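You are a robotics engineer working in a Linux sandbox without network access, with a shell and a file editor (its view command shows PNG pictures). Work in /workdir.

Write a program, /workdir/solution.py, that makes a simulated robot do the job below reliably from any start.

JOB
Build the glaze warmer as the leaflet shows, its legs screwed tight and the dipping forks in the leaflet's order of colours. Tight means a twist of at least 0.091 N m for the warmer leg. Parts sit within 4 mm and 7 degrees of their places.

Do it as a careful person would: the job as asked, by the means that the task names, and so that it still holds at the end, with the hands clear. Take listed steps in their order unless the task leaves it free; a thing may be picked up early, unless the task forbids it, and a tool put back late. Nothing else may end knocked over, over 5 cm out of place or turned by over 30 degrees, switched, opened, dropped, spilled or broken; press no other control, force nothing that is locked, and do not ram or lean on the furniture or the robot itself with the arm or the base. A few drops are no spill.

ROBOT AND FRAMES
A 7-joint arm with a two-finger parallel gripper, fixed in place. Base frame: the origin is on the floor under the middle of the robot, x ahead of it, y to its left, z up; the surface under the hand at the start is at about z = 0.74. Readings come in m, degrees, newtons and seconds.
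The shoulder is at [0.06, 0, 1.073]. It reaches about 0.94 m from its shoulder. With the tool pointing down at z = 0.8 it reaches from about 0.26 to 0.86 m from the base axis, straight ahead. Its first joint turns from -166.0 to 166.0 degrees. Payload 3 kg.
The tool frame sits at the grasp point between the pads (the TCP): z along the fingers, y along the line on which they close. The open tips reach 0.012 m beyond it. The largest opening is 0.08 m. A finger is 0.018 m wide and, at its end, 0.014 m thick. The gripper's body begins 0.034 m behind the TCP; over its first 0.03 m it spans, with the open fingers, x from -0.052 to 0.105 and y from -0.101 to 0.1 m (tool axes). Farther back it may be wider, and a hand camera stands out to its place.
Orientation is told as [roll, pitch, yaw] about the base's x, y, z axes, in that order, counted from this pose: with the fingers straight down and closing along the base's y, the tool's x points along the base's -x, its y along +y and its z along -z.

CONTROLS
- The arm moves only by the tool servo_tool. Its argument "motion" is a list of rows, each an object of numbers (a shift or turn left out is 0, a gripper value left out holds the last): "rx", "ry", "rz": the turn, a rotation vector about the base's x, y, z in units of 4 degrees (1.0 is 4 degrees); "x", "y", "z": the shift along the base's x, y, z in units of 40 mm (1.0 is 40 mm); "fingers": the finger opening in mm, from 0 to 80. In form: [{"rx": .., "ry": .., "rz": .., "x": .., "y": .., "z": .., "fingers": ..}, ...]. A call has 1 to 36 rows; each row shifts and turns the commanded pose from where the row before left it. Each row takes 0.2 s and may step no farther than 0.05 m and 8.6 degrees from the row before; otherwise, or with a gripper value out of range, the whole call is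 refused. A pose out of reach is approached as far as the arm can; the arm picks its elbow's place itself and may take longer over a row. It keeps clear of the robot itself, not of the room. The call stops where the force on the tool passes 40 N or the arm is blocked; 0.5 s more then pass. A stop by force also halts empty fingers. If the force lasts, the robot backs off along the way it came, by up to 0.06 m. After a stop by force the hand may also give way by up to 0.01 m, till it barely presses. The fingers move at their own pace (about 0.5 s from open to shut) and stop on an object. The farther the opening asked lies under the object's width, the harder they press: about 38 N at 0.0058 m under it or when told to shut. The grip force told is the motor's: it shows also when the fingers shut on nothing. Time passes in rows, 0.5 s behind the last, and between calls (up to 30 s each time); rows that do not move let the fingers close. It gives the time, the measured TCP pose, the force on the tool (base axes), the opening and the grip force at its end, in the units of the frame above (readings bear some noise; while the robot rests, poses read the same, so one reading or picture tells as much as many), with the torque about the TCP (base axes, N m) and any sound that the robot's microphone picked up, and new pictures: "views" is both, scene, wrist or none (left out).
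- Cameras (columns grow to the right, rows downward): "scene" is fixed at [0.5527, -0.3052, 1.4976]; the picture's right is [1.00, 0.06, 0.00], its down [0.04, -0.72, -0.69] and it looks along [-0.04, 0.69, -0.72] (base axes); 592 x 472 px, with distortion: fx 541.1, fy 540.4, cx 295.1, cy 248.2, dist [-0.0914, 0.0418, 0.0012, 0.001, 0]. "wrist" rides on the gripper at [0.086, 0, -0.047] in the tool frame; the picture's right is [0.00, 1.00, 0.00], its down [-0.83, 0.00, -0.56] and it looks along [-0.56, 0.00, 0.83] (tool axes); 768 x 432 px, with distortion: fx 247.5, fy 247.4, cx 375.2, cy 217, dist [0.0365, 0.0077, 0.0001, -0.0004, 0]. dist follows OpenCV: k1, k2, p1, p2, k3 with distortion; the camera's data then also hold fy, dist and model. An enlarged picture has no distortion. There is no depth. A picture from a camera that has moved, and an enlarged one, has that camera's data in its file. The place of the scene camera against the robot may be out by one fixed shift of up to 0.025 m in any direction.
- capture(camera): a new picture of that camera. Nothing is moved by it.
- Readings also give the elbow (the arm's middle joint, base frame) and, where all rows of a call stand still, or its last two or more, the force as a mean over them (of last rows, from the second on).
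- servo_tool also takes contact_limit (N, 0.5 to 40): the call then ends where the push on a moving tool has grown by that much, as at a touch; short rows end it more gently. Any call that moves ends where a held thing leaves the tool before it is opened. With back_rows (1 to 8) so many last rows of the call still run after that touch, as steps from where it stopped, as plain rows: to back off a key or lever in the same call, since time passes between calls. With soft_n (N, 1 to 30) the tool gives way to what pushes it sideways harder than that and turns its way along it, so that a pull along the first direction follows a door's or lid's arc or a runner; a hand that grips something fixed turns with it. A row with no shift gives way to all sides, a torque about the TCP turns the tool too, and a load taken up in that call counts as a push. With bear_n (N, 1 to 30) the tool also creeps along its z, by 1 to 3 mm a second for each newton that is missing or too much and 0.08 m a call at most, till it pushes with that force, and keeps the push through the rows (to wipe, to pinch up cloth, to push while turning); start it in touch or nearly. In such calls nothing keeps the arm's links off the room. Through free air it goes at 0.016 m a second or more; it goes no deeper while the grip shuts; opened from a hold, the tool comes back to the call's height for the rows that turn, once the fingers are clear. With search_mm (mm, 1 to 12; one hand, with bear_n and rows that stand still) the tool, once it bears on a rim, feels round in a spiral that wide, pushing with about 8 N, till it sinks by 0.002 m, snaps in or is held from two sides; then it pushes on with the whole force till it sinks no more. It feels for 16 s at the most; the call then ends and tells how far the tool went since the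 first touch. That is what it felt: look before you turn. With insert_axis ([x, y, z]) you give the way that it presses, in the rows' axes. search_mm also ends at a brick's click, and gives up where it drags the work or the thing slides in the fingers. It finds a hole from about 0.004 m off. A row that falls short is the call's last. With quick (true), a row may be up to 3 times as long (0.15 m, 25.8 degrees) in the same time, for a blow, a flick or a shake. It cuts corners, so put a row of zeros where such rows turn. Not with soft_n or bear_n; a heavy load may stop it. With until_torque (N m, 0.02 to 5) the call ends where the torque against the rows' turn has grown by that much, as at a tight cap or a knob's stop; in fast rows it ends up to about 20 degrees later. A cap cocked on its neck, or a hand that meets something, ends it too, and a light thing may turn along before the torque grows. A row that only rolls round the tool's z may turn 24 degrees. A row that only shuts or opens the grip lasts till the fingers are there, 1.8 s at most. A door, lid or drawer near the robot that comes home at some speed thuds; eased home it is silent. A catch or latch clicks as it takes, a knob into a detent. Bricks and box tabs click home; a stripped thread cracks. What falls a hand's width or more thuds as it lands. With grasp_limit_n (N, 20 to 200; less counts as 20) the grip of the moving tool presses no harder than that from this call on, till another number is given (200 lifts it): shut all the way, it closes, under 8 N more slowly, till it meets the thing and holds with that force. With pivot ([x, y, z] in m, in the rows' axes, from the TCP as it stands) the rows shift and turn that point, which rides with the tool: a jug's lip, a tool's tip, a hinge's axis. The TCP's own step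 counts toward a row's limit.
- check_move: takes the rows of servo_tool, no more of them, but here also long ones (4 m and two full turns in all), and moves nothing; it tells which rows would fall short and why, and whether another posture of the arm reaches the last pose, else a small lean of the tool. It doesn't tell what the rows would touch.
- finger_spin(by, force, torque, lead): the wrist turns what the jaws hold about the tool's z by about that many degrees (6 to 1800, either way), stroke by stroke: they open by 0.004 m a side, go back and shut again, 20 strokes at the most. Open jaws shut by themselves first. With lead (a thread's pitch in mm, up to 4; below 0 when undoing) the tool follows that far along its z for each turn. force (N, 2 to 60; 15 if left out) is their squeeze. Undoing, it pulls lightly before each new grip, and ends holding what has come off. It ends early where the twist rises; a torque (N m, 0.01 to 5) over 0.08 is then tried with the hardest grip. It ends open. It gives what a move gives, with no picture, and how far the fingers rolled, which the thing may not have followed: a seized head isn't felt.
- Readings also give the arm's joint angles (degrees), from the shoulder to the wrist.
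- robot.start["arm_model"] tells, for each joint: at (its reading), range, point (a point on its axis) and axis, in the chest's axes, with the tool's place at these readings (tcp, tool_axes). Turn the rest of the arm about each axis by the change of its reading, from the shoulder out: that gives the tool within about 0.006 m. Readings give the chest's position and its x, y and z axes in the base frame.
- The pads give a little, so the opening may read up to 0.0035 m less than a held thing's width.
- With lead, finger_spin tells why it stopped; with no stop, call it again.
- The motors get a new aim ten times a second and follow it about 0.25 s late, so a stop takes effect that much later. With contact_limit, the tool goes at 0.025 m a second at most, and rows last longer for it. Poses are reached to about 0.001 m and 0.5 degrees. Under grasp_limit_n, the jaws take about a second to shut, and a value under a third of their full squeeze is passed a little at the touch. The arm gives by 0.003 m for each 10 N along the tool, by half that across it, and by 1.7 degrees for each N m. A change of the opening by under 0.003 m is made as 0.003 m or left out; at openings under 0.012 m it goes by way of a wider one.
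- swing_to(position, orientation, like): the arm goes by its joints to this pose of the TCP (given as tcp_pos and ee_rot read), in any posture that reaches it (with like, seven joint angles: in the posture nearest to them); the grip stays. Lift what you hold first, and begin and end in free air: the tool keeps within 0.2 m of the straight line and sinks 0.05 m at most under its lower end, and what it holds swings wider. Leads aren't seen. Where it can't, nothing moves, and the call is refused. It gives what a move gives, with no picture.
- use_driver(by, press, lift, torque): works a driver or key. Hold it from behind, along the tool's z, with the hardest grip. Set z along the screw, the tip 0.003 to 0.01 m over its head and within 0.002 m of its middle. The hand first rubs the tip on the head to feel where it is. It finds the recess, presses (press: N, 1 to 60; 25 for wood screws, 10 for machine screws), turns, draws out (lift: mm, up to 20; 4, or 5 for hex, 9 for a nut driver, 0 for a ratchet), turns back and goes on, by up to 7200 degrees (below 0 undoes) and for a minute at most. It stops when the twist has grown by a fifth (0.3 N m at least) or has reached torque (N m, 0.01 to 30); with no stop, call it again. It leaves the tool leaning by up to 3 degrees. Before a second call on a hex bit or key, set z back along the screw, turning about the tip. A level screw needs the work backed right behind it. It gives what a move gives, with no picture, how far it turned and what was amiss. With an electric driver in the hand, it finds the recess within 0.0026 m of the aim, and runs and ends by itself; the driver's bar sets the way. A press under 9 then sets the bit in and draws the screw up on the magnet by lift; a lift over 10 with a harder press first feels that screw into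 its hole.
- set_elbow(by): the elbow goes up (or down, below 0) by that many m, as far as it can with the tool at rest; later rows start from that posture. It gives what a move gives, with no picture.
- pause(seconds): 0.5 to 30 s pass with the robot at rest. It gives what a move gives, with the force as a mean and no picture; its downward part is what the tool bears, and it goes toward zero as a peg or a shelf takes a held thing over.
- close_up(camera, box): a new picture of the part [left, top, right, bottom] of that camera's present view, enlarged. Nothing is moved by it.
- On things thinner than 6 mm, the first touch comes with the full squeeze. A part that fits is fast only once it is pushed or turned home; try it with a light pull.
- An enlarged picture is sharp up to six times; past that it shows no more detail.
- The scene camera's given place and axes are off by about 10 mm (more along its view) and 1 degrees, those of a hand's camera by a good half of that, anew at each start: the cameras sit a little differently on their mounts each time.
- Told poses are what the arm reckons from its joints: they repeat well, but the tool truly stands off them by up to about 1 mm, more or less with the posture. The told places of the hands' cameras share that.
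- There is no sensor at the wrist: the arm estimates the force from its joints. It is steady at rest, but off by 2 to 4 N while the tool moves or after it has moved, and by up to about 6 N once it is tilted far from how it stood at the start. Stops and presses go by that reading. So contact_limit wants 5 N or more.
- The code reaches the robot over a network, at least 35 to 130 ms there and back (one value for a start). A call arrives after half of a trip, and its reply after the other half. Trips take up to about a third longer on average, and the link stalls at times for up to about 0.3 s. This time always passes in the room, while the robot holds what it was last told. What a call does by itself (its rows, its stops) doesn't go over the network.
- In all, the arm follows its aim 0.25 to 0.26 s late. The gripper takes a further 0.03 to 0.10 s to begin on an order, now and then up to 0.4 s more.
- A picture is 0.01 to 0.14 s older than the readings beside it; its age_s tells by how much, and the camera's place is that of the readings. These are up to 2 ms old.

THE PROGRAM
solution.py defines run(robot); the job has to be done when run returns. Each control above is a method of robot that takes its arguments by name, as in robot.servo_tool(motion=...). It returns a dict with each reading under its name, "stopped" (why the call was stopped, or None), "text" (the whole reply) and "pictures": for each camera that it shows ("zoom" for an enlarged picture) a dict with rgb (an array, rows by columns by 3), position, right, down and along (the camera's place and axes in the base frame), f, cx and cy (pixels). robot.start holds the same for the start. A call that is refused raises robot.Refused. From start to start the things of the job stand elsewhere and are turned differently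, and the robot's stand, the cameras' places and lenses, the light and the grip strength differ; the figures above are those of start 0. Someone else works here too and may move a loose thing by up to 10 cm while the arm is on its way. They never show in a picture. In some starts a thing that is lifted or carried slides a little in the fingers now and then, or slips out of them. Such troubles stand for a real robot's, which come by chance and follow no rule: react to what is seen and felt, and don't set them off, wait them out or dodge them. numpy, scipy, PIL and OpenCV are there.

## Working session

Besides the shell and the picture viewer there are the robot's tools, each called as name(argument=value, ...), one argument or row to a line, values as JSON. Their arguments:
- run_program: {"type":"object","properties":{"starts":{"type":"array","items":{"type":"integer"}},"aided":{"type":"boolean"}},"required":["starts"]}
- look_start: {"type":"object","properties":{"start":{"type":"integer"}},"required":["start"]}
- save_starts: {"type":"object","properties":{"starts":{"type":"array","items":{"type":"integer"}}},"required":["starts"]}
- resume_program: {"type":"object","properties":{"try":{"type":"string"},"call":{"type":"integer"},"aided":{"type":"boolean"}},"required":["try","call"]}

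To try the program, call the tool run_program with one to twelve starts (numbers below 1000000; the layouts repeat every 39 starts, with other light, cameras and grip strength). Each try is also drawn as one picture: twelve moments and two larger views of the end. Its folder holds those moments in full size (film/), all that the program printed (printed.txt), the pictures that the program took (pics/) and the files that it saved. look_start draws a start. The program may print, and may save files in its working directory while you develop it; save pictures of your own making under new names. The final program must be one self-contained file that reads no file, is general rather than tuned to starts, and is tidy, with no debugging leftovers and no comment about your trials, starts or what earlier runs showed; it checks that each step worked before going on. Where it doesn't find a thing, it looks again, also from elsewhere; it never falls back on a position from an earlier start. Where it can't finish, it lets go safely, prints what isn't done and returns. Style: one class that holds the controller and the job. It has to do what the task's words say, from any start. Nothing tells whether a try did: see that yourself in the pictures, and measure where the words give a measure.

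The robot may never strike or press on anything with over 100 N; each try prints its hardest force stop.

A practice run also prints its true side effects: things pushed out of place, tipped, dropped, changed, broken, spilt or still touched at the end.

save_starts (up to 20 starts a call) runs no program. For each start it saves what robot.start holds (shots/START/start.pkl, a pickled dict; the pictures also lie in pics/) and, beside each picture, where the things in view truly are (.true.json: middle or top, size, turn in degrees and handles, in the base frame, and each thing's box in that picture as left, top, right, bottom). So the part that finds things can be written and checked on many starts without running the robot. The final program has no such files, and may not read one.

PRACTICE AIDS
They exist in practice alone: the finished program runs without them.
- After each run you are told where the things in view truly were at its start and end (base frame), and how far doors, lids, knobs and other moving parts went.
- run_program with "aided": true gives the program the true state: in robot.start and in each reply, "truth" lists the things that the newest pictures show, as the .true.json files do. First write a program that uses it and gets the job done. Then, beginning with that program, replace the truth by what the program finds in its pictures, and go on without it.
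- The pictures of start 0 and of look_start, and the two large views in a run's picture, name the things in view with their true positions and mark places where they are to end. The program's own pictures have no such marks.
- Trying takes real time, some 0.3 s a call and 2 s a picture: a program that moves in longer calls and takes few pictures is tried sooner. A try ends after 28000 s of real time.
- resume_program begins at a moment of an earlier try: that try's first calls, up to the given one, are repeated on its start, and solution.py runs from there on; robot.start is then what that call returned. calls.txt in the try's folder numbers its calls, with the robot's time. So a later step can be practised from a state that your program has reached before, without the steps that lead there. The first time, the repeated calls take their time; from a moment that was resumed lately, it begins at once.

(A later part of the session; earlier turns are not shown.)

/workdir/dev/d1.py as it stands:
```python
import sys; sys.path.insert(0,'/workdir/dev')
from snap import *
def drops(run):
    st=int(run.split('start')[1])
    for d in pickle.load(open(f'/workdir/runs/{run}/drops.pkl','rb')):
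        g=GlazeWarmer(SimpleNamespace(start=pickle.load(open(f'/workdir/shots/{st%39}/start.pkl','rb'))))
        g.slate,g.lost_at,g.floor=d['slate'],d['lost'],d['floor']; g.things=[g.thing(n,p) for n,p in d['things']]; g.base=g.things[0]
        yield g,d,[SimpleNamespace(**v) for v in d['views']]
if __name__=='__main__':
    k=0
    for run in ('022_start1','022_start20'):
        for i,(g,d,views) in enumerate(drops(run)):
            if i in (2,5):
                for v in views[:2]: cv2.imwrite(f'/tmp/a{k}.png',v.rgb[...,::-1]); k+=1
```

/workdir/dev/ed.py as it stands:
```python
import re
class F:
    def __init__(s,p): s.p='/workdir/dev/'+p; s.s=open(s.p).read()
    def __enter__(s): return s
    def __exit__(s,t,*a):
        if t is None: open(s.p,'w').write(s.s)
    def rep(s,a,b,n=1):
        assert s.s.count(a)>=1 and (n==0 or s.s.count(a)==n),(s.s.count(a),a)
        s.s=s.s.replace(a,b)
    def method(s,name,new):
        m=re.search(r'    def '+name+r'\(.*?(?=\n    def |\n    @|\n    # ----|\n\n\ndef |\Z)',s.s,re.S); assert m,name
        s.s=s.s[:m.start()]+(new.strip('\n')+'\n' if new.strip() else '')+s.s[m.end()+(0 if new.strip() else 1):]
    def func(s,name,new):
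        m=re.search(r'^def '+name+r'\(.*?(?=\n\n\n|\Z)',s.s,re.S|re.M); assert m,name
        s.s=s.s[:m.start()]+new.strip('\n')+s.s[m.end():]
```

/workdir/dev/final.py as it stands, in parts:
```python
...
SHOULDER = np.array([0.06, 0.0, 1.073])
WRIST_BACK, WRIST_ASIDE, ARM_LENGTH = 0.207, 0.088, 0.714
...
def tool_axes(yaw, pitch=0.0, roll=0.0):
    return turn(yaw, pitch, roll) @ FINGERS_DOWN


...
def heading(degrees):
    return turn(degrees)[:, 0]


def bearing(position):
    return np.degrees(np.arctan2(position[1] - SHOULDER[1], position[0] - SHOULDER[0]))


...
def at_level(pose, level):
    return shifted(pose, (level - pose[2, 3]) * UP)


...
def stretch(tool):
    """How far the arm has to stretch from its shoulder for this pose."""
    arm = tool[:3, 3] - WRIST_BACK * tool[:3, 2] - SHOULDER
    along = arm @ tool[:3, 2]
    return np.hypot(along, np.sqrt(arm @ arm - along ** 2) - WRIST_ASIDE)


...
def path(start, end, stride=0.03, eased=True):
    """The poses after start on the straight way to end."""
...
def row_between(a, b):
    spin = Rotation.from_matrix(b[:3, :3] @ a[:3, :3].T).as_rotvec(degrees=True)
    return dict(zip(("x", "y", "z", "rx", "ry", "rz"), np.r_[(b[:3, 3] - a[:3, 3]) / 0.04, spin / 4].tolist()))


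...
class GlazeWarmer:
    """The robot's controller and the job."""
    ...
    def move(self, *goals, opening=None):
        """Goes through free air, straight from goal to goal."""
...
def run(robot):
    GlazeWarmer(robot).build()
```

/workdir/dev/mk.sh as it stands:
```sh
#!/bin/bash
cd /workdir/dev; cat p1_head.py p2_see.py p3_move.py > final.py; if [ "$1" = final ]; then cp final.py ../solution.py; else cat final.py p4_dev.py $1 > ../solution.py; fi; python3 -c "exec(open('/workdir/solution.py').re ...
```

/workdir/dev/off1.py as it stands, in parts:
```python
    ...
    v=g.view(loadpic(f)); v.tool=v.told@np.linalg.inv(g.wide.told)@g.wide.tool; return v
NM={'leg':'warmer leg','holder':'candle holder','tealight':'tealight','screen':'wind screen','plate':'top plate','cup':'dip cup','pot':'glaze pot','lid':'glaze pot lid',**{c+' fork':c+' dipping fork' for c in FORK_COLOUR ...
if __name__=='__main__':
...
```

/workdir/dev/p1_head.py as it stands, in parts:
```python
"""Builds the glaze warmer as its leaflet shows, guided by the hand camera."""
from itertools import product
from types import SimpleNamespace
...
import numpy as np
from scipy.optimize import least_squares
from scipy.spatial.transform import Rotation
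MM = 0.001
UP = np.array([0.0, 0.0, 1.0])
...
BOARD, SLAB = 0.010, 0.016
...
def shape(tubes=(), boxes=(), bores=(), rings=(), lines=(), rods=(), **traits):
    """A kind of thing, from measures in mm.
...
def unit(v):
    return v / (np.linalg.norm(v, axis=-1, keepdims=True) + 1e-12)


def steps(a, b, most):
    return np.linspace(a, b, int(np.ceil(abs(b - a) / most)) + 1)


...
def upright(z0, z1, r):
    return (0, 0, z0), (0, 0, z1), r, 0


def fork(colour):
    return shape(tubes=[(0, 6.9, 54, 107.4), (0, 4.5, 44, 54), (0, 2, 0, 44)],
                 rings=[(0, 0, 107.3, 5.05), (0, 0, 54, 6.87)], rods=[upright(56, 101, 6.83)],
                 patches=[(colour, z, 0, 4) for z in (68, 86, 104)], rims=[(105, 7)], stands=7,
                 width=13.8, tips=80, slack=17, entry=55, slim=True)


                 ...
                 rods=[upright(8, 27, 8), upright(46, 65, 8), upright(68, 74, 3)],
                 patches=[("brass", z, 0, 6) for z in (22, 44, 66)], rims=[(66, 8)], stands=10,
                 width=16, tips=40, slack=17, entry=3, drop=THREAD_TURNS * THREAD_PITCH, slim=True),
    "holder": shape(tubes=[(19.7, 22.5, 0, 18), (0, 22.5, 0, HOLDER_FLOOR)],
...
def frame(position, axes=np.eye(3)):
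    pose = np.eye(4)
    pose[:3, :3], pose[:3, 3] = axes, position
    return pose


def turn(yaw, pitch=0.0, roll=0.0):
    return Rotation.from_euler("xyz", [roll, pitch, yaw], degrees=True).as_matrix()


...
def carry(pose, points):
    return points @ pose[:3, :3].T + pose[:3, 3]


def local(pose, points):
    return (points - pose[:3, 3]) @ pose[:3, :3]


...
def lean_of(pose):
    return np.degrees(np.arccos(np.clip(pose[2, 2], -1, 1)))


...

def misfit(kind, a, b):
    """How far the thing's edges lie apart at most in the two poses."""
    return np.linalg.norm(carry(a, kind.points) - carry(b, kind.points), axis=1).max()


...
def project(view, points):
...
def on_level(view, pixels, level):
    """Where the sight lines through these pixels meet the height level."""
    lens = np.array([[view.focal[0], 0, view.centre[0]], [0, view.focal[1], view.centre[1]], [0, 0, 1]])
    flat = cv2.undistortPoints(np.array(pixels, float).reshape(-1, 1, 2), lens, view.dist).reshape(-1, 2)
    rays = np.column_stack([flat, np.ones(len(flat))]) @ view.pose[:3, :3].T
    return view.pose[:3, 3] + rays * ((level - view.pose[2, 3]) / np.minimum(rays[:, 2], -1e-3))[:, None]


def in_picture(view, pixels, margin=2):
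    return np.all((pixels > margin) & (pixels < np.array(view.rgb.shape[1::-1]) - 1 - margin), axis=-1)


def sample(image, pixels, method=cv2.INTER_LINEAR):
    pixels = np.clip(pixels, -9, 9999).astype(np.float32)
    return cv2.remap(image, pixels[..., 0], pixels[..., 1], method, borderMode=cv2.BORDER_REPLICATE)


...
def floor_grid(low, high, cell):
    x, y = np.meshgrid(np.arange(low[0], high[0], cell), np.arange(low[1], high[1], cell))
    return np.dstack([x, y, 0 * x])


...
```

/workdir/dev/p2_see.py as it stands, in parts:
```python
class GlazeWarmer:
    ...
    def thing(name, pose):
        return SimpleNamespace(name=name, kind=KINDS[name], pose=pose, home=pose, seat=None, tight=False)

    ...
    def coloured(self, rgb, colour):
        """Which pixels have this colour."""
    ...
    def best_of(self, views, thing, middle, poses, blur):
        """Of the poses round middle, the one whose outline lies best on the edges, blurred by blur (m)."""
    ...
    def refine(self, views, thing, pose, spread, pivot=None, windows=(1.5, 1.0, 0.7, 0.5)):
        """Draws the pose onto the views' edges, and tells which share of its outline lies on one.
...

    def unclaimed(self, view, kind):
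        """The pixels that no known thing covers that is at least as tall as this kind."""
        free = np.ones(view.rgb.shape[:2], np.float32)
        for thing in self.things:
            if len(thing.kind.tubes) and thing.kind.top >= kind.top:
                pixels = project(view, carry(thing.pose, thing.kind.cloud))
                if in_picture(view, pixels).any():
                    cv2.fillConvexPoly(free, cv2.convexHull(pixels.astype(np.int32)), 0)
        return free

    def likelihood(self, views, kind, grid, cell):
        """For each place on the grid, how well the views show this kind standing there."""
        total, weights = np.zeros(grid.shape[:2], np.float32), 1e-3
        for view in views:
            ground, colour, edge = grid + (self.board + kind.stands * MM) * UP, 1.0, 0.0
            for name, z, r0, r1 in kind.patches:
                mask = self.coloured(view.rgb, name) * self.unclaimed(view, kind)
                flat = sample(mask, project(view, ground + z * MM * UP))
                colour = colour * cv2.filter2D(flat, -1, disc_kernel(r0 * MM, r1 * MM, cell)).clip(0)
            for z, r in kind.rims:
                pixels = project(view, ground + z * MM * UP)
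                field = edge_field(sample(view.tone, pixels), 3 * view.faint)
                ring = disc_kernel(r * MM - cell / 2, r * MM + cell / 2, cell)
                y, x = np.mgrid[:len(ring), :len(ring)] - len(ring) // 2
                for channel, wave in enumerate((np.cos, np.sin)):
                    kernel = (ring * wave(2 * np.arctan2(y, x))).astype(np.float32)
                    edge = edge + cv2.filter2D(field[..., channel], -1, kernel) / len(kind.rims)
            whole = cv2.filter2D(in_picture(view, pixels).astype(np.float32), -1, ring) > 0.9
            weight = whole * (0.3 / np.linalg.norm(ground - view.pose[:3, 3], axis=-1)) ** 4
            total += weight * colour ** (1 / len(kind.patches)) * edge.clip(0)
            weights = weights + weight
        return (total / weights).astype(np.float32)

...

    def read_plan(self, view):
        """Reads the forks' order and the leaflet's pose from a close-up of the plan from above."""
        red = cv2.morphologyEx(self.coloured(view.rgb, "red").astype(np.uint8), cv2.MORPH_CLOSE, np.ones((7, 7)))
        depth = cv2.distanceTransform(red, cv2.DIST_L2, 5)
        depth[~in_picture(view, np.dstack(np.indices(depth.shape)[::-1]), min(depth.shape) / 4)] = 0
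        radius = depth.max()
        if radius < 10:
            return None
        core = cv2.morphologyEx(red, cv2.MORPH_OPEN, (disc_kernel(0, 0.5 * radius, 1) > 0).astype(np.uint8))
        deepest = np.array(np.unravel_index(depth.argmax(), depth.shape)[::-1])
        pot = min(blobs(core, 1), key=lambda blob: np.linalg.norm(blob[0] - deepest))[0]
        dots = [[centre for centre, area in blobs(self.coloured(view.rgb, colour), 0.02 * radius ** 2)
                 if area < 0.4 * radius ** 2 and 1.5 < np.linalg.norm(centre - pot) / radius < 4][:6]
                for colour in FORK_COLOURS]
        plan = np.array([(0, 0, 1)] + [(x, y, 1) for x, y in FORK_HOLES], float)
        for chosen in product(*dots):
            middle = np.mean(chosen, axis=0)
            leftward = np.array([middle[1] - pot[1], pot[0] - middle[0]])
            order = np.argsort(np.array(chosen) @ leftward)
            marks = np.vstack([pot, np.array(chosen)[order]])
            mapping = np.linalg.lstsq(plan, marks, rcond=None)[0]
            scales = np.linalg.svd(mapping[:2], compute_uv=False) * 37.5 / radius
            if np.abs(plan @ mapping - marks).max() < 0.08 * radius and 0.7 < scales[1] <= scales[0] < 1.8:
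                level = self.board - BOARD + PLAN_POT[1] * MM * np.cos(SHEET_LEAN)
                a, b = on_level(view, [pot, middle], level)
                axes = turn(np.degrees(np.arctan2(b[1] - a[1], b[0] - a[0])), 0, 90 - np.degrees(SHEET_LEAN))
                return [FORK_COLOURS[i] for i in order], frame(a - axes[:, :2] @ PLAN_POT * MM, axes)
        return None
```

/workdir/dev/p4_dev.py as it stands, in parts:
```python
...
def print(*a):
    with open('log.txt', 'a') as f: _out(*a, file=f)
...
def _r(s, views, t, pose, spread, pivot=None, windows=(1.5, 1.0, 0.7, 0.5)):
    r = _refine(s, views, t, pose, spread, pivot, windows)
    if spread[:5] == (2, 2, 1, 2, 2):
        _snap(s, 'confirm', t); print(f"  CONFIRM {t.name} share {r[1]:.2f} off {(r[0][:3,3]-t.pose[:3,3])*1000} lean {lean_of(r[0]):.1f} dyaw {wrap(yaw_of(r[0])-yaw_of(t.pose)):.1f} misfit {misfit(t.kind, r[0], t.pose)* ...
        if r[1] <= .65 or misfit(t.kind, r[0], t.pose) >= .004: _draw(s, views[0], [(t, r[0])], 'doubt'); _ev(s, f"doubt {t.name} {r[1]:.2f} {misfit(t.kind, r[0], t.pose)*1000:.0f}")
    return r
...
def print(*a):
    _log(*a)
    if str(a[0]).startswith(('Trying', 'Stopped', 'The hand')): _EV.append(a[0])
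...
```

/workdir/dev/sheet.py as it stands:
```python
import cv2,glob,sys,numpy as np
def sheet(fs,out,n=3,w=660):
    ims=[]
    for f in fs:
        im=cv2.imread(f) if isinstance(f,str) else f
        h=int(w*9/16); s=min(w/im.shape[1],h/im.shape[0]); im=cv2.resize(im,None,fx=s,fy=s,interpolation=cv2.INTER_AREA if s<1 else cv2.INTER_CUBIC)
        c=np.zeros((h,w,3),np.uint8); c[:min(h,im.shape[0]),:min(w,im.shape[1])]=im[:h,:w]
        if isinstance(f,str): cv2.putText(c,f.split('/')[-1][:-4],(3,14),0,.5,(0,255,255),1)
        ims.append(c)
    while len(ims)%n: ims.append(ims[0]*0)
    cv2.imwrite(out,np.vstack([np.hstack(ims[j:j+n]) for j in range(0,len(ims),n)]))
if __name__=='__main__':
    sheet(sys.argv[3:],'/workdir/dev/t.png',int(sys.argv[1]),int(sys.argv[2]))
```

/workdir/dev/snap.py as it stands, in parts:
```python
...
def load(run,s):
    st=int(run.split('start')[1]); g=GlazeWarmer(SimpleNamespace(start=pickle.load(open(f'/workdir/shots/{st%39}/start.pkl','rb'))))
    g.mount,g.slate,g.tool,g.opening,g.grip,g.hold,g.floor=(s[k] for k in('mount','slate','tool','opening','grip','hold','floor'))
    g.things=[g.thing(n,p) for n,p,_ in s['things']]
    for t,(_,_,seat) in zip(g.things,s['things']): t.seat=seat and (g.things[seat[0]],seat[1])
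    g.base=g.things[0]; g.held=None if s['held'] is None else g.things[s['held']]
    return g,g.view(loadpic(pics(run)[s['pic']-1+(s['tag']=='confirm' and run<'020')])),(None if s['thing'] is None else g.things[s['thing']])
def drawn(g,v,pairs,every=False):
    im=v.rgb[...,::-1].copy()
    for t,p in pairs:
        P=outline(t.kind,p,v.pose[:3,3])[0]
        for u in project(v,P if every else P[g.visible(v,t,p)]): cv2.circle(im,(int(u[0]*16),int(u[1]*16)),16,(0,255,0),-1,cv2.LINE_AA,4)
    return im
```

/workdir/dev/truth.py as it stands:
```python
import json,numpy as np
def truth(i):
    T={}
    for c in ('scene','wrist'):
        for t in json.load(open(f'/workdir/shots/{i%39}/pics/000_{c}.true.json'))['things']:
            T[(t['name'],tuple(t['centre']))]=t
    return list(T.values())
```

View /workdir/dev/t.png

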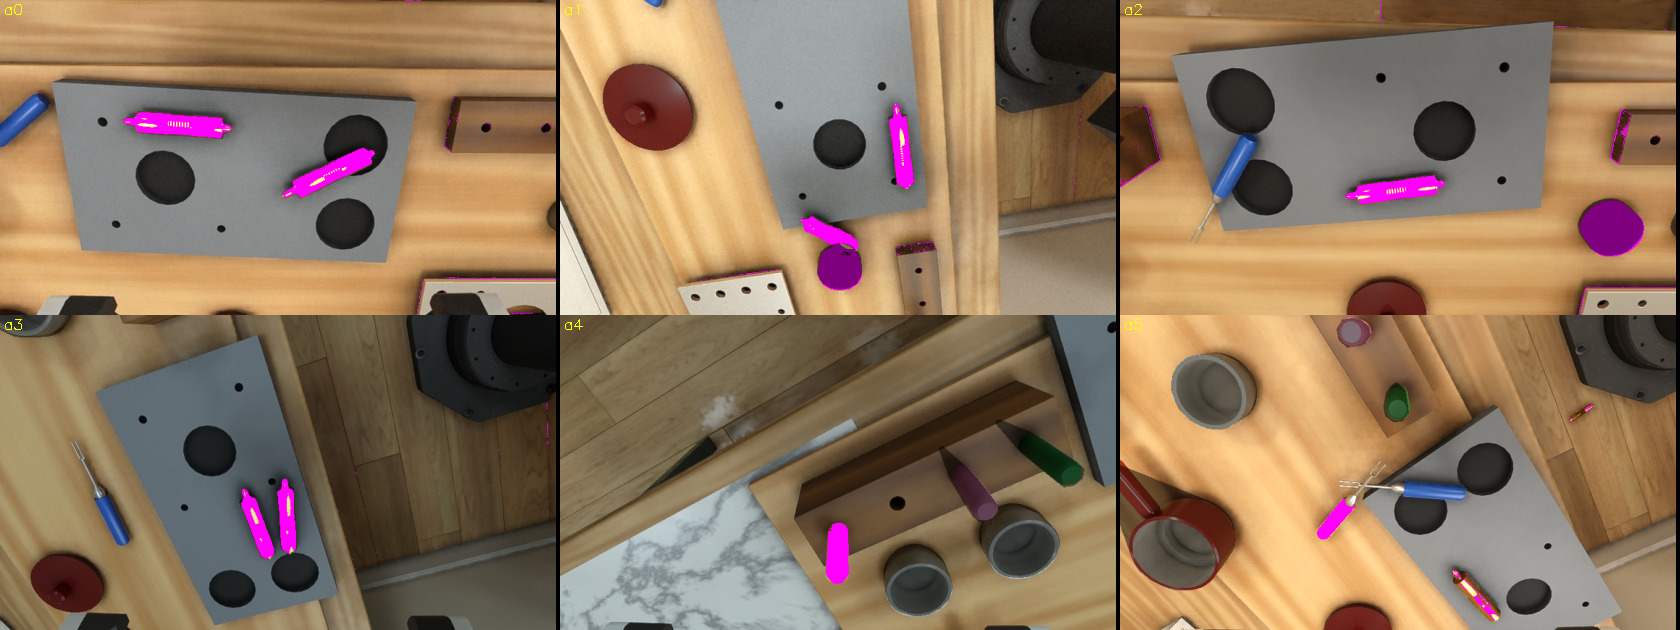

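```bash
cd /workdir/dev; python3 - <<'E'
from ed import F
with F('p1_head.py') as f:
    f.rep("from itertools import product","from itertools import combinations, product")
    f.rep("from scipy.optimize","from scipy import ndimage\nfrom scipy.optimize")
    f.rep("rods=[upright(56, 101, 6.83)],","rods=[upright(56, 101, 6.83), upright(22, 42, 1.5)],")
    f.rep("stands=7,\n","stands=7, body=(55, 107),\n")
    f.rep("stands=10,\n","stands=10, body=(1, 76),\n")
    f.rep('''def misfit(''','''def laid(place, axis):
    """The pose of a rod with this axis, its y level and its x upward."""
    return frame(place, turn(np.degrees(np.arctan2(-axis[1], -axis[0])), -np.degrees(np.arccos(axis[2]))))


def fallen(pose):
    return lean_of(pose) > 15


def misfit(''')
with F('p2_see.py') as f:
    f.rep('''    def read_plan(''','''    def carve(self, views, colour):
        """The largest bodies of this colour that both views agree on, each as its points."""
        middles = np.vstack([on_level(view, [np.array(view.rgb.shape[1::-1]) / 2], self.board) for view in views])
        heights = self.board + np.arange(-BOARD, 0.19, 3 * MM)
        grid = floor_grid(middles.min(0) - 0.18, middles.max(0) + 0.18, 3 * MM) + heights[:, None, None, None] * UP
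        solid = np.ones(grid.shape[:3], bool)
        for view in views:
            mask = cv2.medianBlur(self.coloured(view.rgb, colour).astype(np.uint8), 5) * self.unclaimed(view, 0)
            pixels = project(view, grid[solid]).round().astype(int)
            shown = in_picture(view, pixels)
            shown[shown] = mask[pixels[shown, 1], pixels[shown, 0]] > 0
            solid[solid] = shown
        labels, _ = ndimage.label(solid, np.ones((3, 3, 3)))
        sizes = np.bincount(labels[solid], minlength=1)
        return [grid[labels == label] for label in np.argsort(-sizes)[:2] if sizes[label] > 60]

    def settle_rod(self, views, thing, pose, within):
        """Fits a rod that lies or leans about as the pose says, to within that distance (mm)."""
        middle = frame(np.mean(thing.kind.body) * MM * UP)
        shifts, turns, none = steps(-within, within, 1), steps(-1.5 * within, 1.5 * within, 1.5), [0]
        sideways, upward, lengthwise = ((none, shifts, none, turns, none), (shifts, none, none, none, turns),
                                        (none, none, 2 * shifts, none, none))
        for ranges in [sideways, lengthwise] + [upward, sideways, lengthwise] * (len(views) > 1):
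            pose = self.best_of(views, thing, pose, [
                pose @ middle @ frame(MM * np.array([x, y, z]), turn(0, pitch, roll)) @ np.linalg.inv(middle)
                for x, y, z, roll, pitch in product(*ranges)], 0.8 * MM)
        doubt = 3 if len(views) > 1 else 0.7
        pose, share = self.refine(views, thing, pose, (doubt, 3, 3, 3, doubt, 0), pose @ middle)
        return laid(pose[:3, 3], pose[:3, 2]), share

    def detect_rod(self, views, name):
        """The pose, if any, in which the views show a leg or fork that may have fallen, as a list."""
        probe, found = self.thing(name, np.eye(4)), []
        colour, length = probe.kind.patches[0][0], MM * np.outer(steps(*probe.kind.body, 1), UP)
        masks = [cv2.dilate(self.coloured(view.rgb, colour).astype(np.float32), np.ones((3, 3))) for view in views]
        for pair in combinations(views, 2):
            for points, side in product(self.carve(pair, colour), (-1, 1)):
                axis = side * np.linalg.eigh(np.cov(points.T))[1][:, 2]
                pose, share = self.settle_rod(views, probe, laid(points.mean(0) - axis * length.mean(0)[2], axis), 10)
                ends = carry(pose, np.vstack([length[:5], length[-5:]]))
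                filled = np.mean([sample(mask, project(view, ends)[None]).mean() for view, mask in zip(views, masks)])
                if share > 0.6 and filled > 0.4:
                    found.append((share + filled / 2, pose if fallen(pose) else frame(pose[:3, 3])))
        return [pose for _, pose in sorted(found, key=lambda entry: -entry[0])[:1]]

    def read_plan(''')
    f.rep('''    def unclaimed(self, view, kind):
        """The pixels that no known thing covers that is at least as tall as this kind."""''','''    def unclaimed(self, view, height):
        """The pixels that no known thing of at least this height covers."""''')
    f.rep("thing.kind.top >= kind.top","thing.kind.top >= height")
    f.rep("self.unclaimed(view, kind)","self.unclaimed(view, kind.top)")
E
./mk.sh; cat > d3.py <<'E'
from d1 import *
import sys
def job(run):
    out=[];lying=[]
    for i,(g,d,views) in enumerate(drops(run)):
        g.things+=lying
        for v in views: v.field=None
        log=[]; sr=g.settle_rod
        def spy(*a):
            r=sr(*a); log.append(f"{r[1]:.2f}"); return r
        g.settle_rod=spy
        t0=time.time(); r=g.detect_rod(views,d['name'])
        nm={'leg':'warmer leg'}.get(d['name'],d['name'].replace(' ',' dipping '))
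        if not r: out.append(f"{run} {d['name']} NONE {log}"); continue
        t=g.thing(d['name'],r[0]); lying.append(t); c=carry(r[0],t.kind.top/2*UP)
        tr=[e for e in (d['truth'] or []) if e['name']==nm]
        e=min(tr,key=lambda e:np.linalg.norm(c-e['centre'])) if tr else None
        out.append(f"{run[4:]} {d['name']:11} c{c*1000} lean {lean_of(r[0]):.1f} " + (f"err {(c-e['centre'])*1000} tilt {e['tilt']}" if e else '')+f" {' '.join(log)} {time.time()-t0:.0f}s")
        v=views[0]; im=drawn(g,v,[(t,r[0])],True); u=project(v,c).astype(int).clip(120,[648,312]); cv2.imwrite(f'/tmp/r_{run[9:]}_{i}.png',cv2.resize(im[u[1]-120:u[1]+120,u[0]-120:u[0]+120],None,fx=1.2,fy=1.2))
    return out
from multiprocessing import Pool
for o in Pool(4).map(job,sys.argv[1:]): print('\n'.join(o))
E
rm -f /tmp/r_*; OMP_NUM_THREADS=1 python3 d3.py 022_start1 022_start5 022_start9 022_start20;  python3 sheet.py 6 288 /tmp/r_*.png; nproc
```

```text
1469 ../solution.py
start1 leg         c[470.28 336.34 753.75] lean 16.2 err [ -4.72   9.34 -20.25] tilt 90 0.62 0.69 0.79 0.59 0.50 0.75 8s
start1 blue fork   c[588.03 238.3  755.45] lean 90.3 err [-1.97  0.3  -1.55] tilt 90 0.53 0.55 0.74 0.88 0.75 0.89 8s
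start1 leg         c[422.74 432.27 772.13] lean 79.7 err [-1.26  0.27 -0.87] tilt 79 0.60 0.57 0.79 0.71 0.83 0.79 0.72 0.61 0.61 0.69 0.48 0.76 12s
start1 yellow fork c[561.69 381.15 759.  ] lean 65.7 err [-19.31  48.15 -14.  ] tilt 90 0.63 0.71 0.69 0.72 0.53 0.58 0.61 0.59 8s
start1 pink fork   c[648.2  327.88 755.21] lean 90.0 err [-0.8   0.88 -1.79] tilt 90 0.64 0.51 0.46 0.46 0.89 0.65 5s
start1 green fork  c[626.63 300.98 755.93] lean 91.3 err [-1.37 -0.02 -1.07] tilt 90 0.58 0.85 0.59 0.54 0.71 0.71 5s
022_start5 leg NONE []
start5 blue fork   c[579.65 353.76 772.  ] lean 89.4 err [-0.35  0.76 -1.  ] tilt 90 0.48 0.56 0.69 0.81 0.76 0.87 9s
start5 leg         c[485.62 443.97 759.87] lean 41.5 err [  6.62   0.97 -14.13] tilt 90 0.64 0.71 0.70 0.65 0.57 0.66 6s
start5 yellow fork c[620.08 378.64 771.98] lean 111.2 err [-0.92 -1.36  1.98] tilt 105 0.71 0.64 0.46 0.50 0.70 0.87 8s
022_start5 pink fork NONE []
start5 green fork  c[519.4  307.88 758.67] lean 64.8 err [ -1.6    3.88 -10.33] tilt 86 0.63 0.53 0.70 0.78 0.46 0.70 7s
start9 leg         c[435.1  429.41 754.56] lean 22.1 err [ 152.1  -171.59  -43.44] tilt 0 0.67 0.59 0.76 0.59 0.62 0.73 8s
start9 blue fork   c[583.92 481.75 736.17] lean 36.5 err [ -3.08  15.75 -20.83] tilt 90 0.57 0.65 0.72 0.74 0.61 0.66 7s
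start9 leg         c[454.59 420.36 733.28] lean 151.3 err [ 31.59  21.36 -40.72] tilt 90 0.74 0.67 0.68 0.65 0.54 0.61 0.62 0.68 0.54 0.63 0.77 0.52 12s
start9 yellow fork c[683.34 178.05 811.42] lean 0.0 err [-0.66  1.05  0.42] tilt 0 0.72 0.96 0.75 0.93 0.76 0.95 7s
start9 pink fork   c[647.76 358.26 756.04] lean 90.4 err [-0.24  1.26 -0.96] tilt 90 0.66 0.57 0.50 0.51 0.87 0.68 6s
start9 green fork  c[623.66 406.99 763.4 ] lean 101.5 err [-0.34  0.99 -0.6 ] tilt 98 0.78 0.55 0.59 0.51 0.84 0.65 5s
start20 leg         c[345.81 332.58 756.75] lean 147.5 err [  3.81  -1.42 -17.25] tilt 90 0.65 0.71 0.55 0.63 0.73 0.59 8s
start20 blue fork   c[566.07 297.17 755.55] lean 92.0 err [-0.93  1.17 -1.45] tilt 90 0.57 0.79 0.48 0.54 0.82 0.62 8s
start20 leg         c[343.5  443.07 767.42] lean 68.3 err [-0.5   0.07 -1.58] tilt 69 0.59 0.47 0.51 0.73 0.92 0.87 0.69 0.68 9s
start20 yellow fork c[451.92 264.16 754.26] lean 61.6 err [ -0.08   8.16 -18.74] tilt 90 0.64 0.55 0.66 0.59 0.65 0.78 0.62 0.62 9s
022_start20 pink fork NONE ['0.58', '0.53', '0.56', '0.42', '0.56', '0.58']
start20 green fork  c[482.93 247.34 750.74] lean 26.6 err [-10.07  18.34 -20.26] tilt 88 0.77 0.73 0.56 0.63 0.63 0.68 5s
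2
```

View /workdir/dev/t.png

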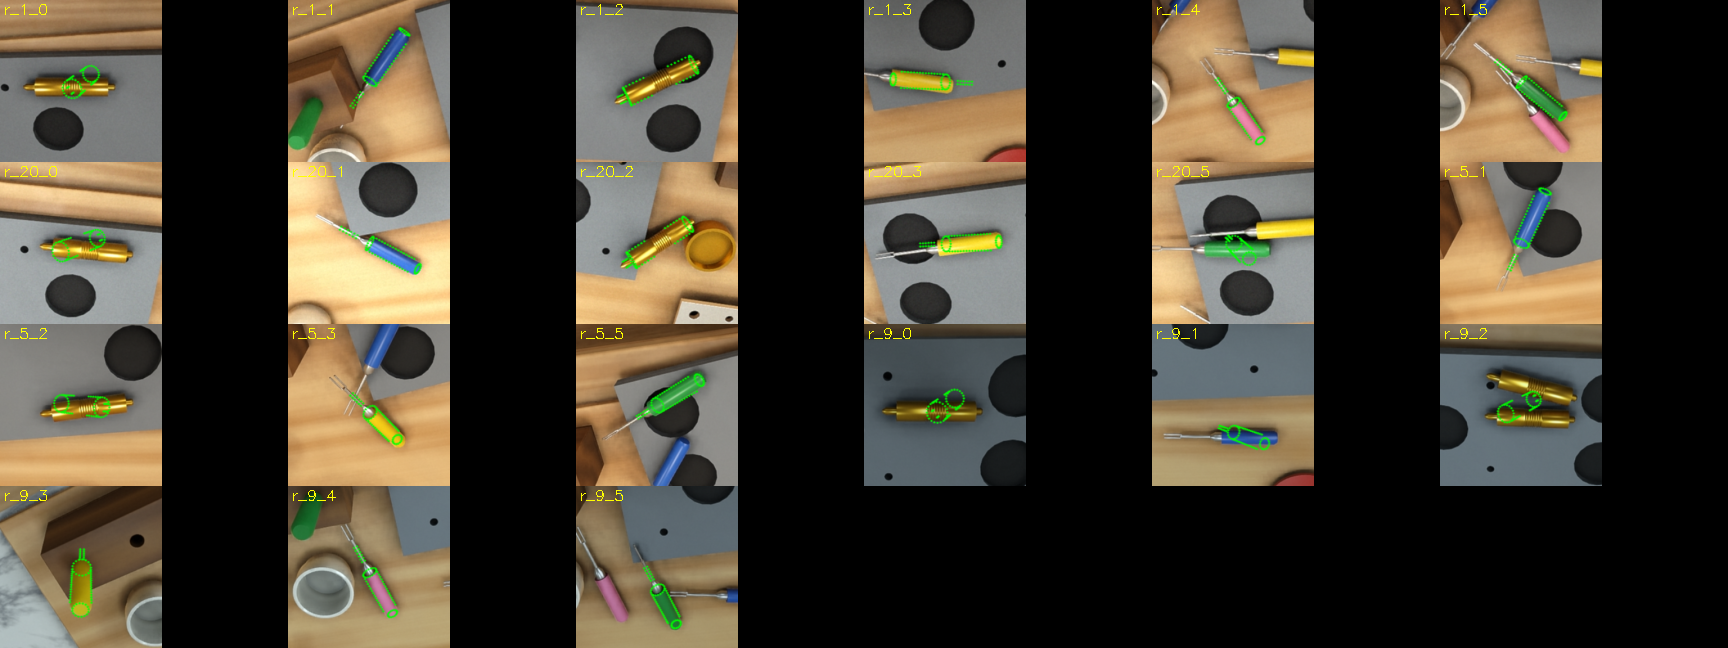

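```bash
cd /workdir/dev; python3 - <<'E'
from ed import F
with F('p1_head.py') as f:
    f.rep("from scipy import ndimage\n","")
    f.s=f.s.rstrip('\n')+'''


def spindles(mask):
    """The two end pixels of the mask's largest patches, each both ways round."""
    _, labels, stats, _ = cv2.connectedComponentsWithStats(mask.astype(np.uint8))
    found = []
    for label in 1 + np.argsort(-stats[1:, cv2.CC_STAT_AREA])[:3]:
        pixels = np.argwhere(labels == label)[:, ::-1]
        if len(pixels) > 80:
            middle, axis = pixels.mean(0), np.linalg.eigh(np.cov(pixels.T))[1][:, 1]
            ends = middle + np.outer(np.percentile((pixels - middle) @ axis, [0, 100]), axis)
            found += [ends, ends[::-1]]
    return found


def triangulate(views, spindles, length, level):
    """The ends of a rod of this length that the views show at these pixels, and the misfit (m)."""
    def misses(values):
        ends = values.reshape(2, 3)
        found = [[np.linalg.norm(ends[1] - ends[0]) - length]]
        for view, pixels in zip(views, spindles):
            x, y = unit(pixels[1] - pixels[0])
            miss = (project(view, ends) - pixels) * local(view.pose, ends)[:, 2:] / view.focal
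            found += [miss @ [-y, x], miss @ [x, y] / 4]
        return np.concatenate(found)

    fit = least_squares(misses, on_level(views[0], spindles[0], level).ravel(), max_nfev=15)
    return fit.x.reshape(2, 3), np.linalg.norm(fit.fun)
'''
with F('p2_see.py') as f:
    f.method('carve','')
    f.method('detect_rod','''
    def detect_rod(self, views, name):
        """The pose, if any, in which the views show a leg or fork that may have fallen, as a list."""
        probe, found = self.thing(name, np.eye(4)), []
        foot, head = MM * np.array(probe.kind.body)
        masks = [cv2.medianBlur(self.coloured(view.rgb, probe.kind.patches[0][0]).astype(np.uint8), 5) for view in views]
        sights = [(view, spindles(mask * self.unclaimed(view, 0))) for view, mask in zip(views, masks)]
        guesses = [triangulate((a, b), pair, head - foot, self.board + 0.02)
                   for (a, in_a), (b, in_b) in combinations(sights, 2) for pair in product(in_a, in_b)]
        guesses = [guess for guess in guesses if guess[1] < 0.005 and guess[0][:, 2].min() > self.board - 0.02]
        marks = np.outer([foot + MM, foot + 3 * MM, head - MM, head - 3 * MM, foot - 4 * MM, head + 4 * MM], UP)
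        for ends, _ in sorted(guesses, key=lambda guess: guess[1])[:8]:
            axis = unit(ends[1] - ends[0])
            pose, share = self.settle_rod(views, probe, laid(ends[0] - foot * axis, axis), 4)
            filled = np.mean([sample(mask, project(view, carry(pose, marks))[None])[0] @ [1, 1, 1, 1, -2, -2]
                              for view, mask in zip(views, masks)]) / 4
            if share > 0.7 and pose[2, 2] > -0.7:
                found.append((share + filled / 2, pose if fallen(pose) else frame(pose[:3, 3])))
        return [pose for _, pose in sorted(found, key=lambda entry: -entry[0])[:1]]
''')
E
./mk.sh; rm -f /tmp/r_*; sed -i 's/Pool(4)/Pool(2)/' d3.py; OMP_NUM_THREADS=1 python3 d3.py 022_start1 022_start5 022_start9 022_start20;  python3 sheet.py 6 288 /tmp/r_*.png
```

```text
1483 ../solution.py
start1 leg         c[473.72 327.53 772.6 ] lean 89.7 err [-1.28  0.53 -1.4 ] tilt 90 0.85 0.86 0.85 0.87 0.87 0.85 2s
start1 blue fork   c[587.96 238.28 755.36] lean 89.8 err [-2.04  0.28 -1.64] tilt 90 0.89 0.80 0.79 0.90 0.73 0.91 3s
start1 leg         c[422.69 432.37 771.9 ] lean 79.3 err [-1.31  0.37 -1.1 ] tilt 79 0.85 0.77 0.82 0.75 0.77 0.85 3s
start1 yellow fork c[579.25 333.99 771.23] lean 89.1 err [-1.75  0.99 -1.77] tilt 90 0.72 0.92 0.69 0.92 0.95 0.73 3s
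start1 pink fork   c[648.25 327.88 755.1 ] lean 89.4 err [-0.75  0.88 -1.9 ] tilt 90 0.87 0.63 0.86 0.62 0.85 0.63 4s
start1 green fork  c[626.94 301.1  755.62] lean 90.4 err [-1.06  0.1  -1.38] tilt 90 0.86 0.66 0.87 0.67 0.61 0.86 3s
022_start5 leg NONE []
start5 blue fork   c[580.   353.54 773.29] lean 91.9 err [-0.    0.54  0.29] tilt 90 0.73 0.89 0.74 0.89 0.75 0.89 3s
start5 leg         c[480.13 444.   772.76] lean 90.6 err [ 1.13  1.   -1.24] tilt 90 0.91 0.88 0.90 0.89 0.86 0.91 2s
start5 yellow fork c[622.09 380.23 768.98] lean 105.6 err [ 1.09  0.23 -1.02] tilt 105 0.67 0.84 0.91 0.73 0.72 0.92 2s
022_start5 pink fork NONE []
start5 green fork  c[521.09 303.92 769.84] lean 86.3 err [ 0.09 -0.08  0.84] tilt 86 0.67 0.92 0.70 0.92 0.70 0.92 3s
start9 leg         c[443.3  419.1  773.22] lean 90.2 err [ 160.3  -181.9   -24.78] tilt 0 0.86 0.85 0.84 0.86 0.86 0.85 3s
start9 blue fork   c[585.9  466.9  755.96] lean 89.8 err [-1.1   0.9  -1.04] tilt 90 0.76 0.50 0.76 0.59 0.77 0.55 2s
start9 leg         c[422.41 398.97 773.67] lean 90.5 err [-0.59 -0.03 -0.33] tilt 90 0.87 0.60 0.88 0.80 0.60 0.87 2s
start9 yellow fork c[683.27 177.97 811.31] lean 0.0 err [-0.73  0.97  0.31] tilt 0 0.74 0.94 0.75 0.95 0.74 0.95 2s
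start9 pink fork   c[647.78 358.28 755.99] lean 90.3 err [-0.22  1.28 -1.01] tilt 90 0.87 0.65 0.67 0.87 0.88 0.67 2s
start9 green fork  c[623.27 406.73 764.02] lean 98.1 err [-0.73  0.73  0.02] tilt 98 0.84 0.66 0.64 0.81 0.83 0.65 2s
start20 leg         c[341.78 334.12 772.23] lean 90.1 err [-0.22  0.12 -1.77] tilt 90 0.94 0.94 0.93 0.93 0.94 0.94 3s
start20 blue fork   c[566.13 297.26 755.02] lean 90.6 err [-0.87  1.26 -1.98] tilt 90 0.60 0.78 0.77 0.62 0.78 0.61 2s
start20 leg         c[343.55 443.15 767.33] lean 68.6 err [-0.45  0.15 -1.67] tilt 69 0.84 0.91 0.82 0.91 0.91 0.81 0.36 0.40 3s
start20 yellow fork c[451.68 257.3  770.84] lean 89.3 err [-0.32  1.3  -2.16] tilt 90 0.98 0.72 0.72 0.98 0.99 0.73 2s
start20 pink fork   c[655.58 255.15 755.59] lean 91.4 err [-0.42  1.15 -1.41] tilt 90 0.77 0.62 0.76 0.66 0.78 0.52 2s
start20 green fork  c[492.13 230.69 768.38] lean 86.6 err [-0.87  1.69 -2.62] tilt 88 0.91 0.66 0.65 0.91 0.92 0.65 2s
```

View /workdir/dev/t.png

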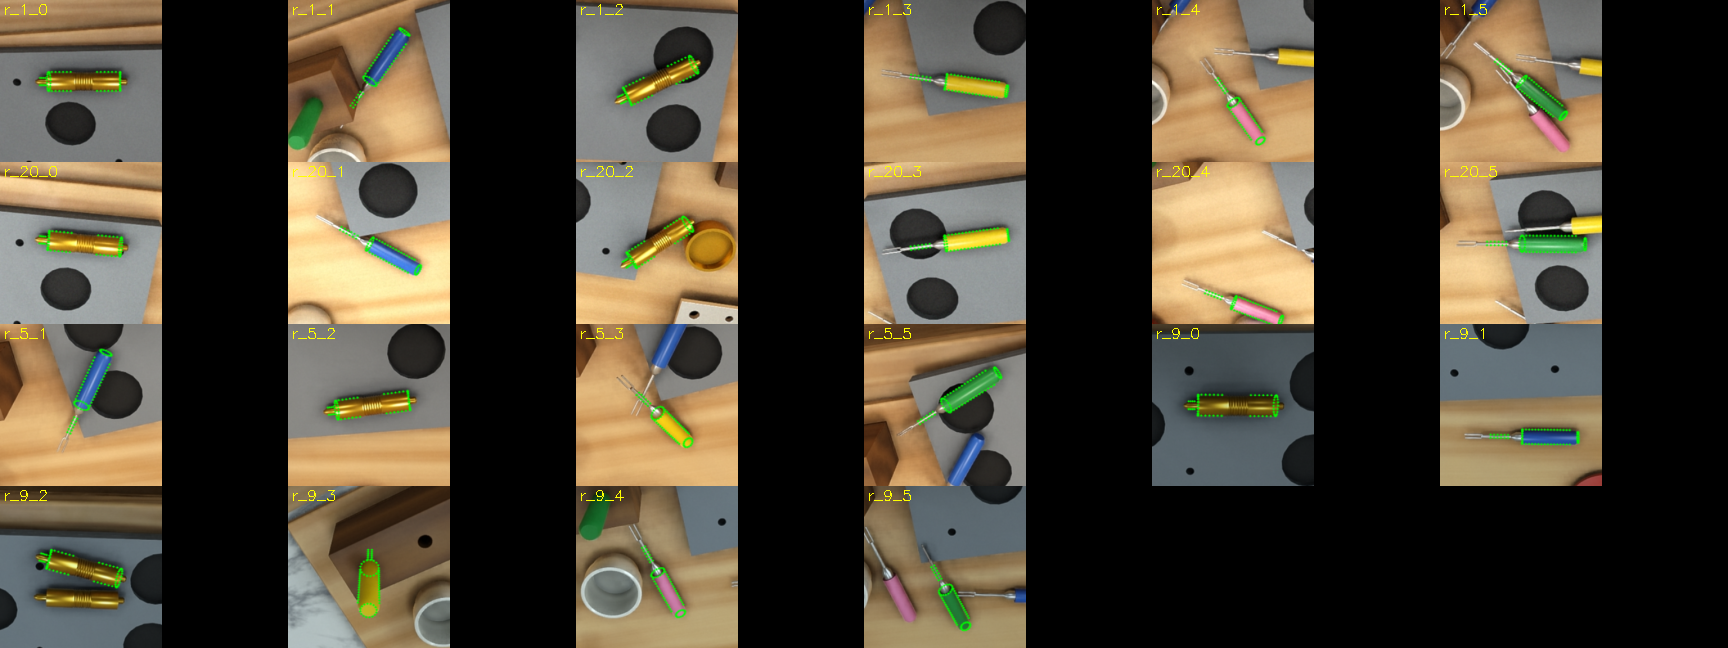

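```bash
cd /workdir; cat > dev/x3.py <<'E'

def _build(self):
    rng = np.random.default_rng(int(abs(self.tool[0,3])*1e6)); data = []
    b0 = bearing(self.tool[:3,3])
    self.move(frame(SHOULDER*[1,1,0] + .55*heading(b0) + .95*UP, tool_axes(b0+45)))
    for i in range(500):
        r, b, z = rng.uniform(.42,.8), b0 + rng.uniform(-30,30), rng.uniform(.765,.93)
        yaw, pitch = b + rng.uniform(-110, 200), rng.choice([-1,1]) * rng.uniform(20, 65)
        goal = frame(SHOULDER*[1,1,0] + r*heading(b) + z*UP, tool_axes(yaw, pitch))
        up = at_level(goal, .95); poses = path(self.tool, up, eased=False); poses = poses[::-1][::int(np.ceil(len(poses)/30))][::-1] + [goal]
        rep = self.robot.r.check_move(motion=[row_between(a, c) for a, c in zip([self.tool]+poses, poses)])
        data.append((r, b, z, yaw, pitch, stretch(goal), stretch(up), len(poses), rep['text']))
    _pickle.dump(data, open('reach.pkl', 'wb'))
GlazeWarmer.build = _build
E
dev/mk.sh x3.py
```

```text
1497 ../solution.py
```

run_program(
  starts=[0,5],
)

```text
start 0: the program ran to its end; ended at 74 s after 503 calls; force stops 0; side effects: none; picture: runs/023_start0/film.png
truly, at the start (base frame, m): warmer base middle [0.499, 0.315, 0.758], turned -45.0 degrees; candle holder middle [0.382, 0.467, 0.759], turned -45.0 degrees; tealight middle [0.247, 0.596, 0.758], turned 162.0 degrees; wind screen middle [0.304, 0.683, 0.766], turned 21.0 degrees; top plate middle [0.419, 0.593, 0.766], turned -45.0 degrees; glaze pot middle [0.795, 0.229, 0.775], turned -35.0 degrees; glaze pot lid middle [0.651, 0.349, 0.765], turned 73.0 degrees; dip cup middle [0.652, 0.195, 0.767], turned -74.0 degrees; dip cup middle [0.746, 0.124, 0.767], turned -45.0 degrees; blue dipping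 fork middle [0.666, 0.069, 0.811], turned -45.0 degrees; green dipping fork middle [0.603, 0.133, 0.811], turned -45.0 degrees; yellow dipping fork middle [0.698, 0.037, 0.811], turned -45.0 degrees; pink dipping fork middle [0.635, 0.101, 0.811], turned -45.0 degrees; warmer leg middle [0.221, 0.514, 0.798], turned -45.0 degrees; warmer leg middle [0.253, 0.483, 0.798], turned -45.0 degrees; warmer leg middle [0.285, 0.451, 0.798], turned -45.0 degrees
truly, at the end (base frame, m): warmer base middle [0.499, 0.315, 0.758], turned -45.0 degrees; candle holder middle [0.382, 0.467, 0.759], turned -45.0 degrees; tealight middle [0.247, 0.596, 0.758], turned 162.0 degrees; wind screen middle [0.304, 0.683, 0.766], turned 21.0 degrees; top plate middle [0.419, 0.593, 0.766], turned -45.0 degrees; glaze pot middle [0.795, 0.229, 0.775], turned -35.0 degrees; glaze pot lid middle [0.651, 0.349, 0.765], turned 73.0 degrees; dip cup middle [0.652, 0.195, 0.767], turned -74.0 degrees; dip cup middle [0.746, 0.124, 0.767], turned -45.0 degrees; blue dipping fork middle [0.666, 0.069, 0.811], turned -45.0 degrees; green dipping fork middle [0.603, 0.133, 0.811], turned -45.0 degrees; yellow dipping fork middle [0.698, 0.037, 0.811], turned -45.0 degrees; pink dipping fork middle [0.635, 0.101, 0.811], turned -45.0 degrees; warmer leg middle [0.221, 0.514, 0.798], turned -45.0 degrees; warmer leg middle [0.253, 0.483, 0.798], turned -45.0 degrees; warmer leg middle [0.285, 0.451, 0.798], turned -45.0 degrees

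start 5: the program ran to its end; ended at 67 s after 503 calls; force stops 0; side effects: none; picture: runs/023_start5/film.png
truly, at the start (base frame, m): warmer base middle [0.465, 0.403, 0.758], turned -38.0 degrees; candle holder middle [0.376, 0.6, 0.759], turned -43.0 degrees; tealight middle [0.319, 0.653, 0.758], turned -43.0 degrees; wind screen middle [0.244, 0.737, 0.766], turned -103.0 degrees; top plate middle [0.409, 0.727, 0.766], turned -43.0 degrees; glaze pot middle [0.77, 0.434, 0.775], turned 132.0 degrees; glaze pot lid middle [0.578, 0.537, 0.765], turned 98.0 degrees; dip cup middle [0.741, 0.313, 0.767], turned -172.0 degrees; dip cup middle [0.857, 0.34, 0.767], turned -134.0 degrees; blue dipping fork middle [0.672, 0.211, 0.811], turned -43.0 degrees; green dipping fork middle [0.607, 0.272, 0.811], turned -43.0 degrees; yellow dipping fork middle [0.705, 0.18, 0.811], turned -43.0 degrees; pink dipping fork middle [0.639, 0.241, 0.811], turned -43.0 degrees; warmer leg middle [0.214, 0.643, 0.798], turned -43.0 degrees; warmer leg middle [0.246, 0.612, 0.798], turned -43.0 degrees; warmer leg middle [0.279, 0.581, 0.798], turned -43.0 degrees
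truly, at the end (base frame, m): warmer base middle [0.465, 0.403, 0.758], turned -38.0 degrees; candle holder middle [0.376, 0.6, 0.759], turned -43.0 degrees; tealight middle [0.319, 0.653, 0.758], turned -43.0 degrees; top plate middle [0.409, 0.727, 0.766], turned -43.0 degrees; glaze pot middle [0.77, 0.434, 0.775], turned 132.0 degrees; glaze pot lid middle [0.578, 0.537, 0.765], turned 98.0 degrees; dip cup middle [0.741, 0.313, 0.767], turned -172.0 degrees; dip cup middle [0.857, 0.34, 0.767], turned -134.0 degrees; blue dipping fork middle [0.672, 0.211, 0.811], turned -43.0 degrees; green dipping fork middle [0.607, 0.272, 0.811], turned -43.0 degrees; yellow dipping fork middle [0.705, 0.18, 0.811], turned -43.0 degrees; pink dipping fork middle [0.639, 0.241, 0.811], turned -43.0 degrees; warmer leg middle [0.214, 0.643, 0.798], turned -43.0 degrees; warmer leg middle [0.246, 0.612, 0.798], turned -43.0 degrees; warmer leg middle [0.279, 0.581, 0.798], turned -43.0 degrees; warmer leg middle [0.312, 0.55, 0.798], turned -43.0 degrees
```

```bash
cd /workdir/dev; cat > r1.py <<'E'
from snap import *
import re,collections
D=sum((pickle.load(open(f'/workdir/runs/023_start{s}/reach.pkl','rb')) for s in (0,5)),[])
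print(collections.Counter(re.sub(r'[-\d., ]+',' ',d[-1])[:110] for d in D).most_common(9))
import matplotlib; matplotlib.use('Agg'); import matplotlib.pyplot as plt
fig,ax=plt.subplots(1,1,figsize=(11,6))
for r,b,z,yaw,pitch,s0,s1,n,t in D:
    ok='would fall short: row' not in t
    ax.plot(yaw-b,pitch,'.' if ok else 'x',color='g' if ok else ('0.75' if max(s0,s1)>ARM_LENGTH-.005 else 'r'))
plt.savefig('t.png',dpi=80)
for r,b,z,yaw,pitch,s0,s1,n,t in [d for d in D if 'would fall short: row' in d[-1] and max(d[5],d[6])<ARM_LENGTH-.005 and -75<d[3]-d[1]<165][:25]: print(f"r{r:.2f} z{z:.2f} y{yaw-b:.0f} p{pitch:.0f} s{s0:.2f} n{n}",t[18:110])
E
python3 r1.py
```

```text
[('every row is in reach', 873), ('would fall short: row (row : the arm is stretched; short by m and degrees; no clear posture reaches the last p', 112), ("would fall short: row (row : the arm would meet the robot's body; short by m and degrees; another posture of t", 6), ('would fall short: row (row : joint at its end ( is at the shoulder); short by m and degrees; another posture o', 4), ('would fall short: row (row : joint at its end ( is at the shoulder); short by m and degrees; no clear posture ', 3), ('would fall short: row (row : the arm is stretched; short by m and degrees; another posture of the arm reaches ', 2)]Traceback (most recent call last):
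  File "/workdir/dev/r1.py", line 5, in <module>
    import matplotlib; matplotlib.use('Agg'); import matplotlib.pyplot as plt
    ^^^^^^^^^^^^^^^^^
ModuleNotFoundError: No module named 'matplotlib'
```

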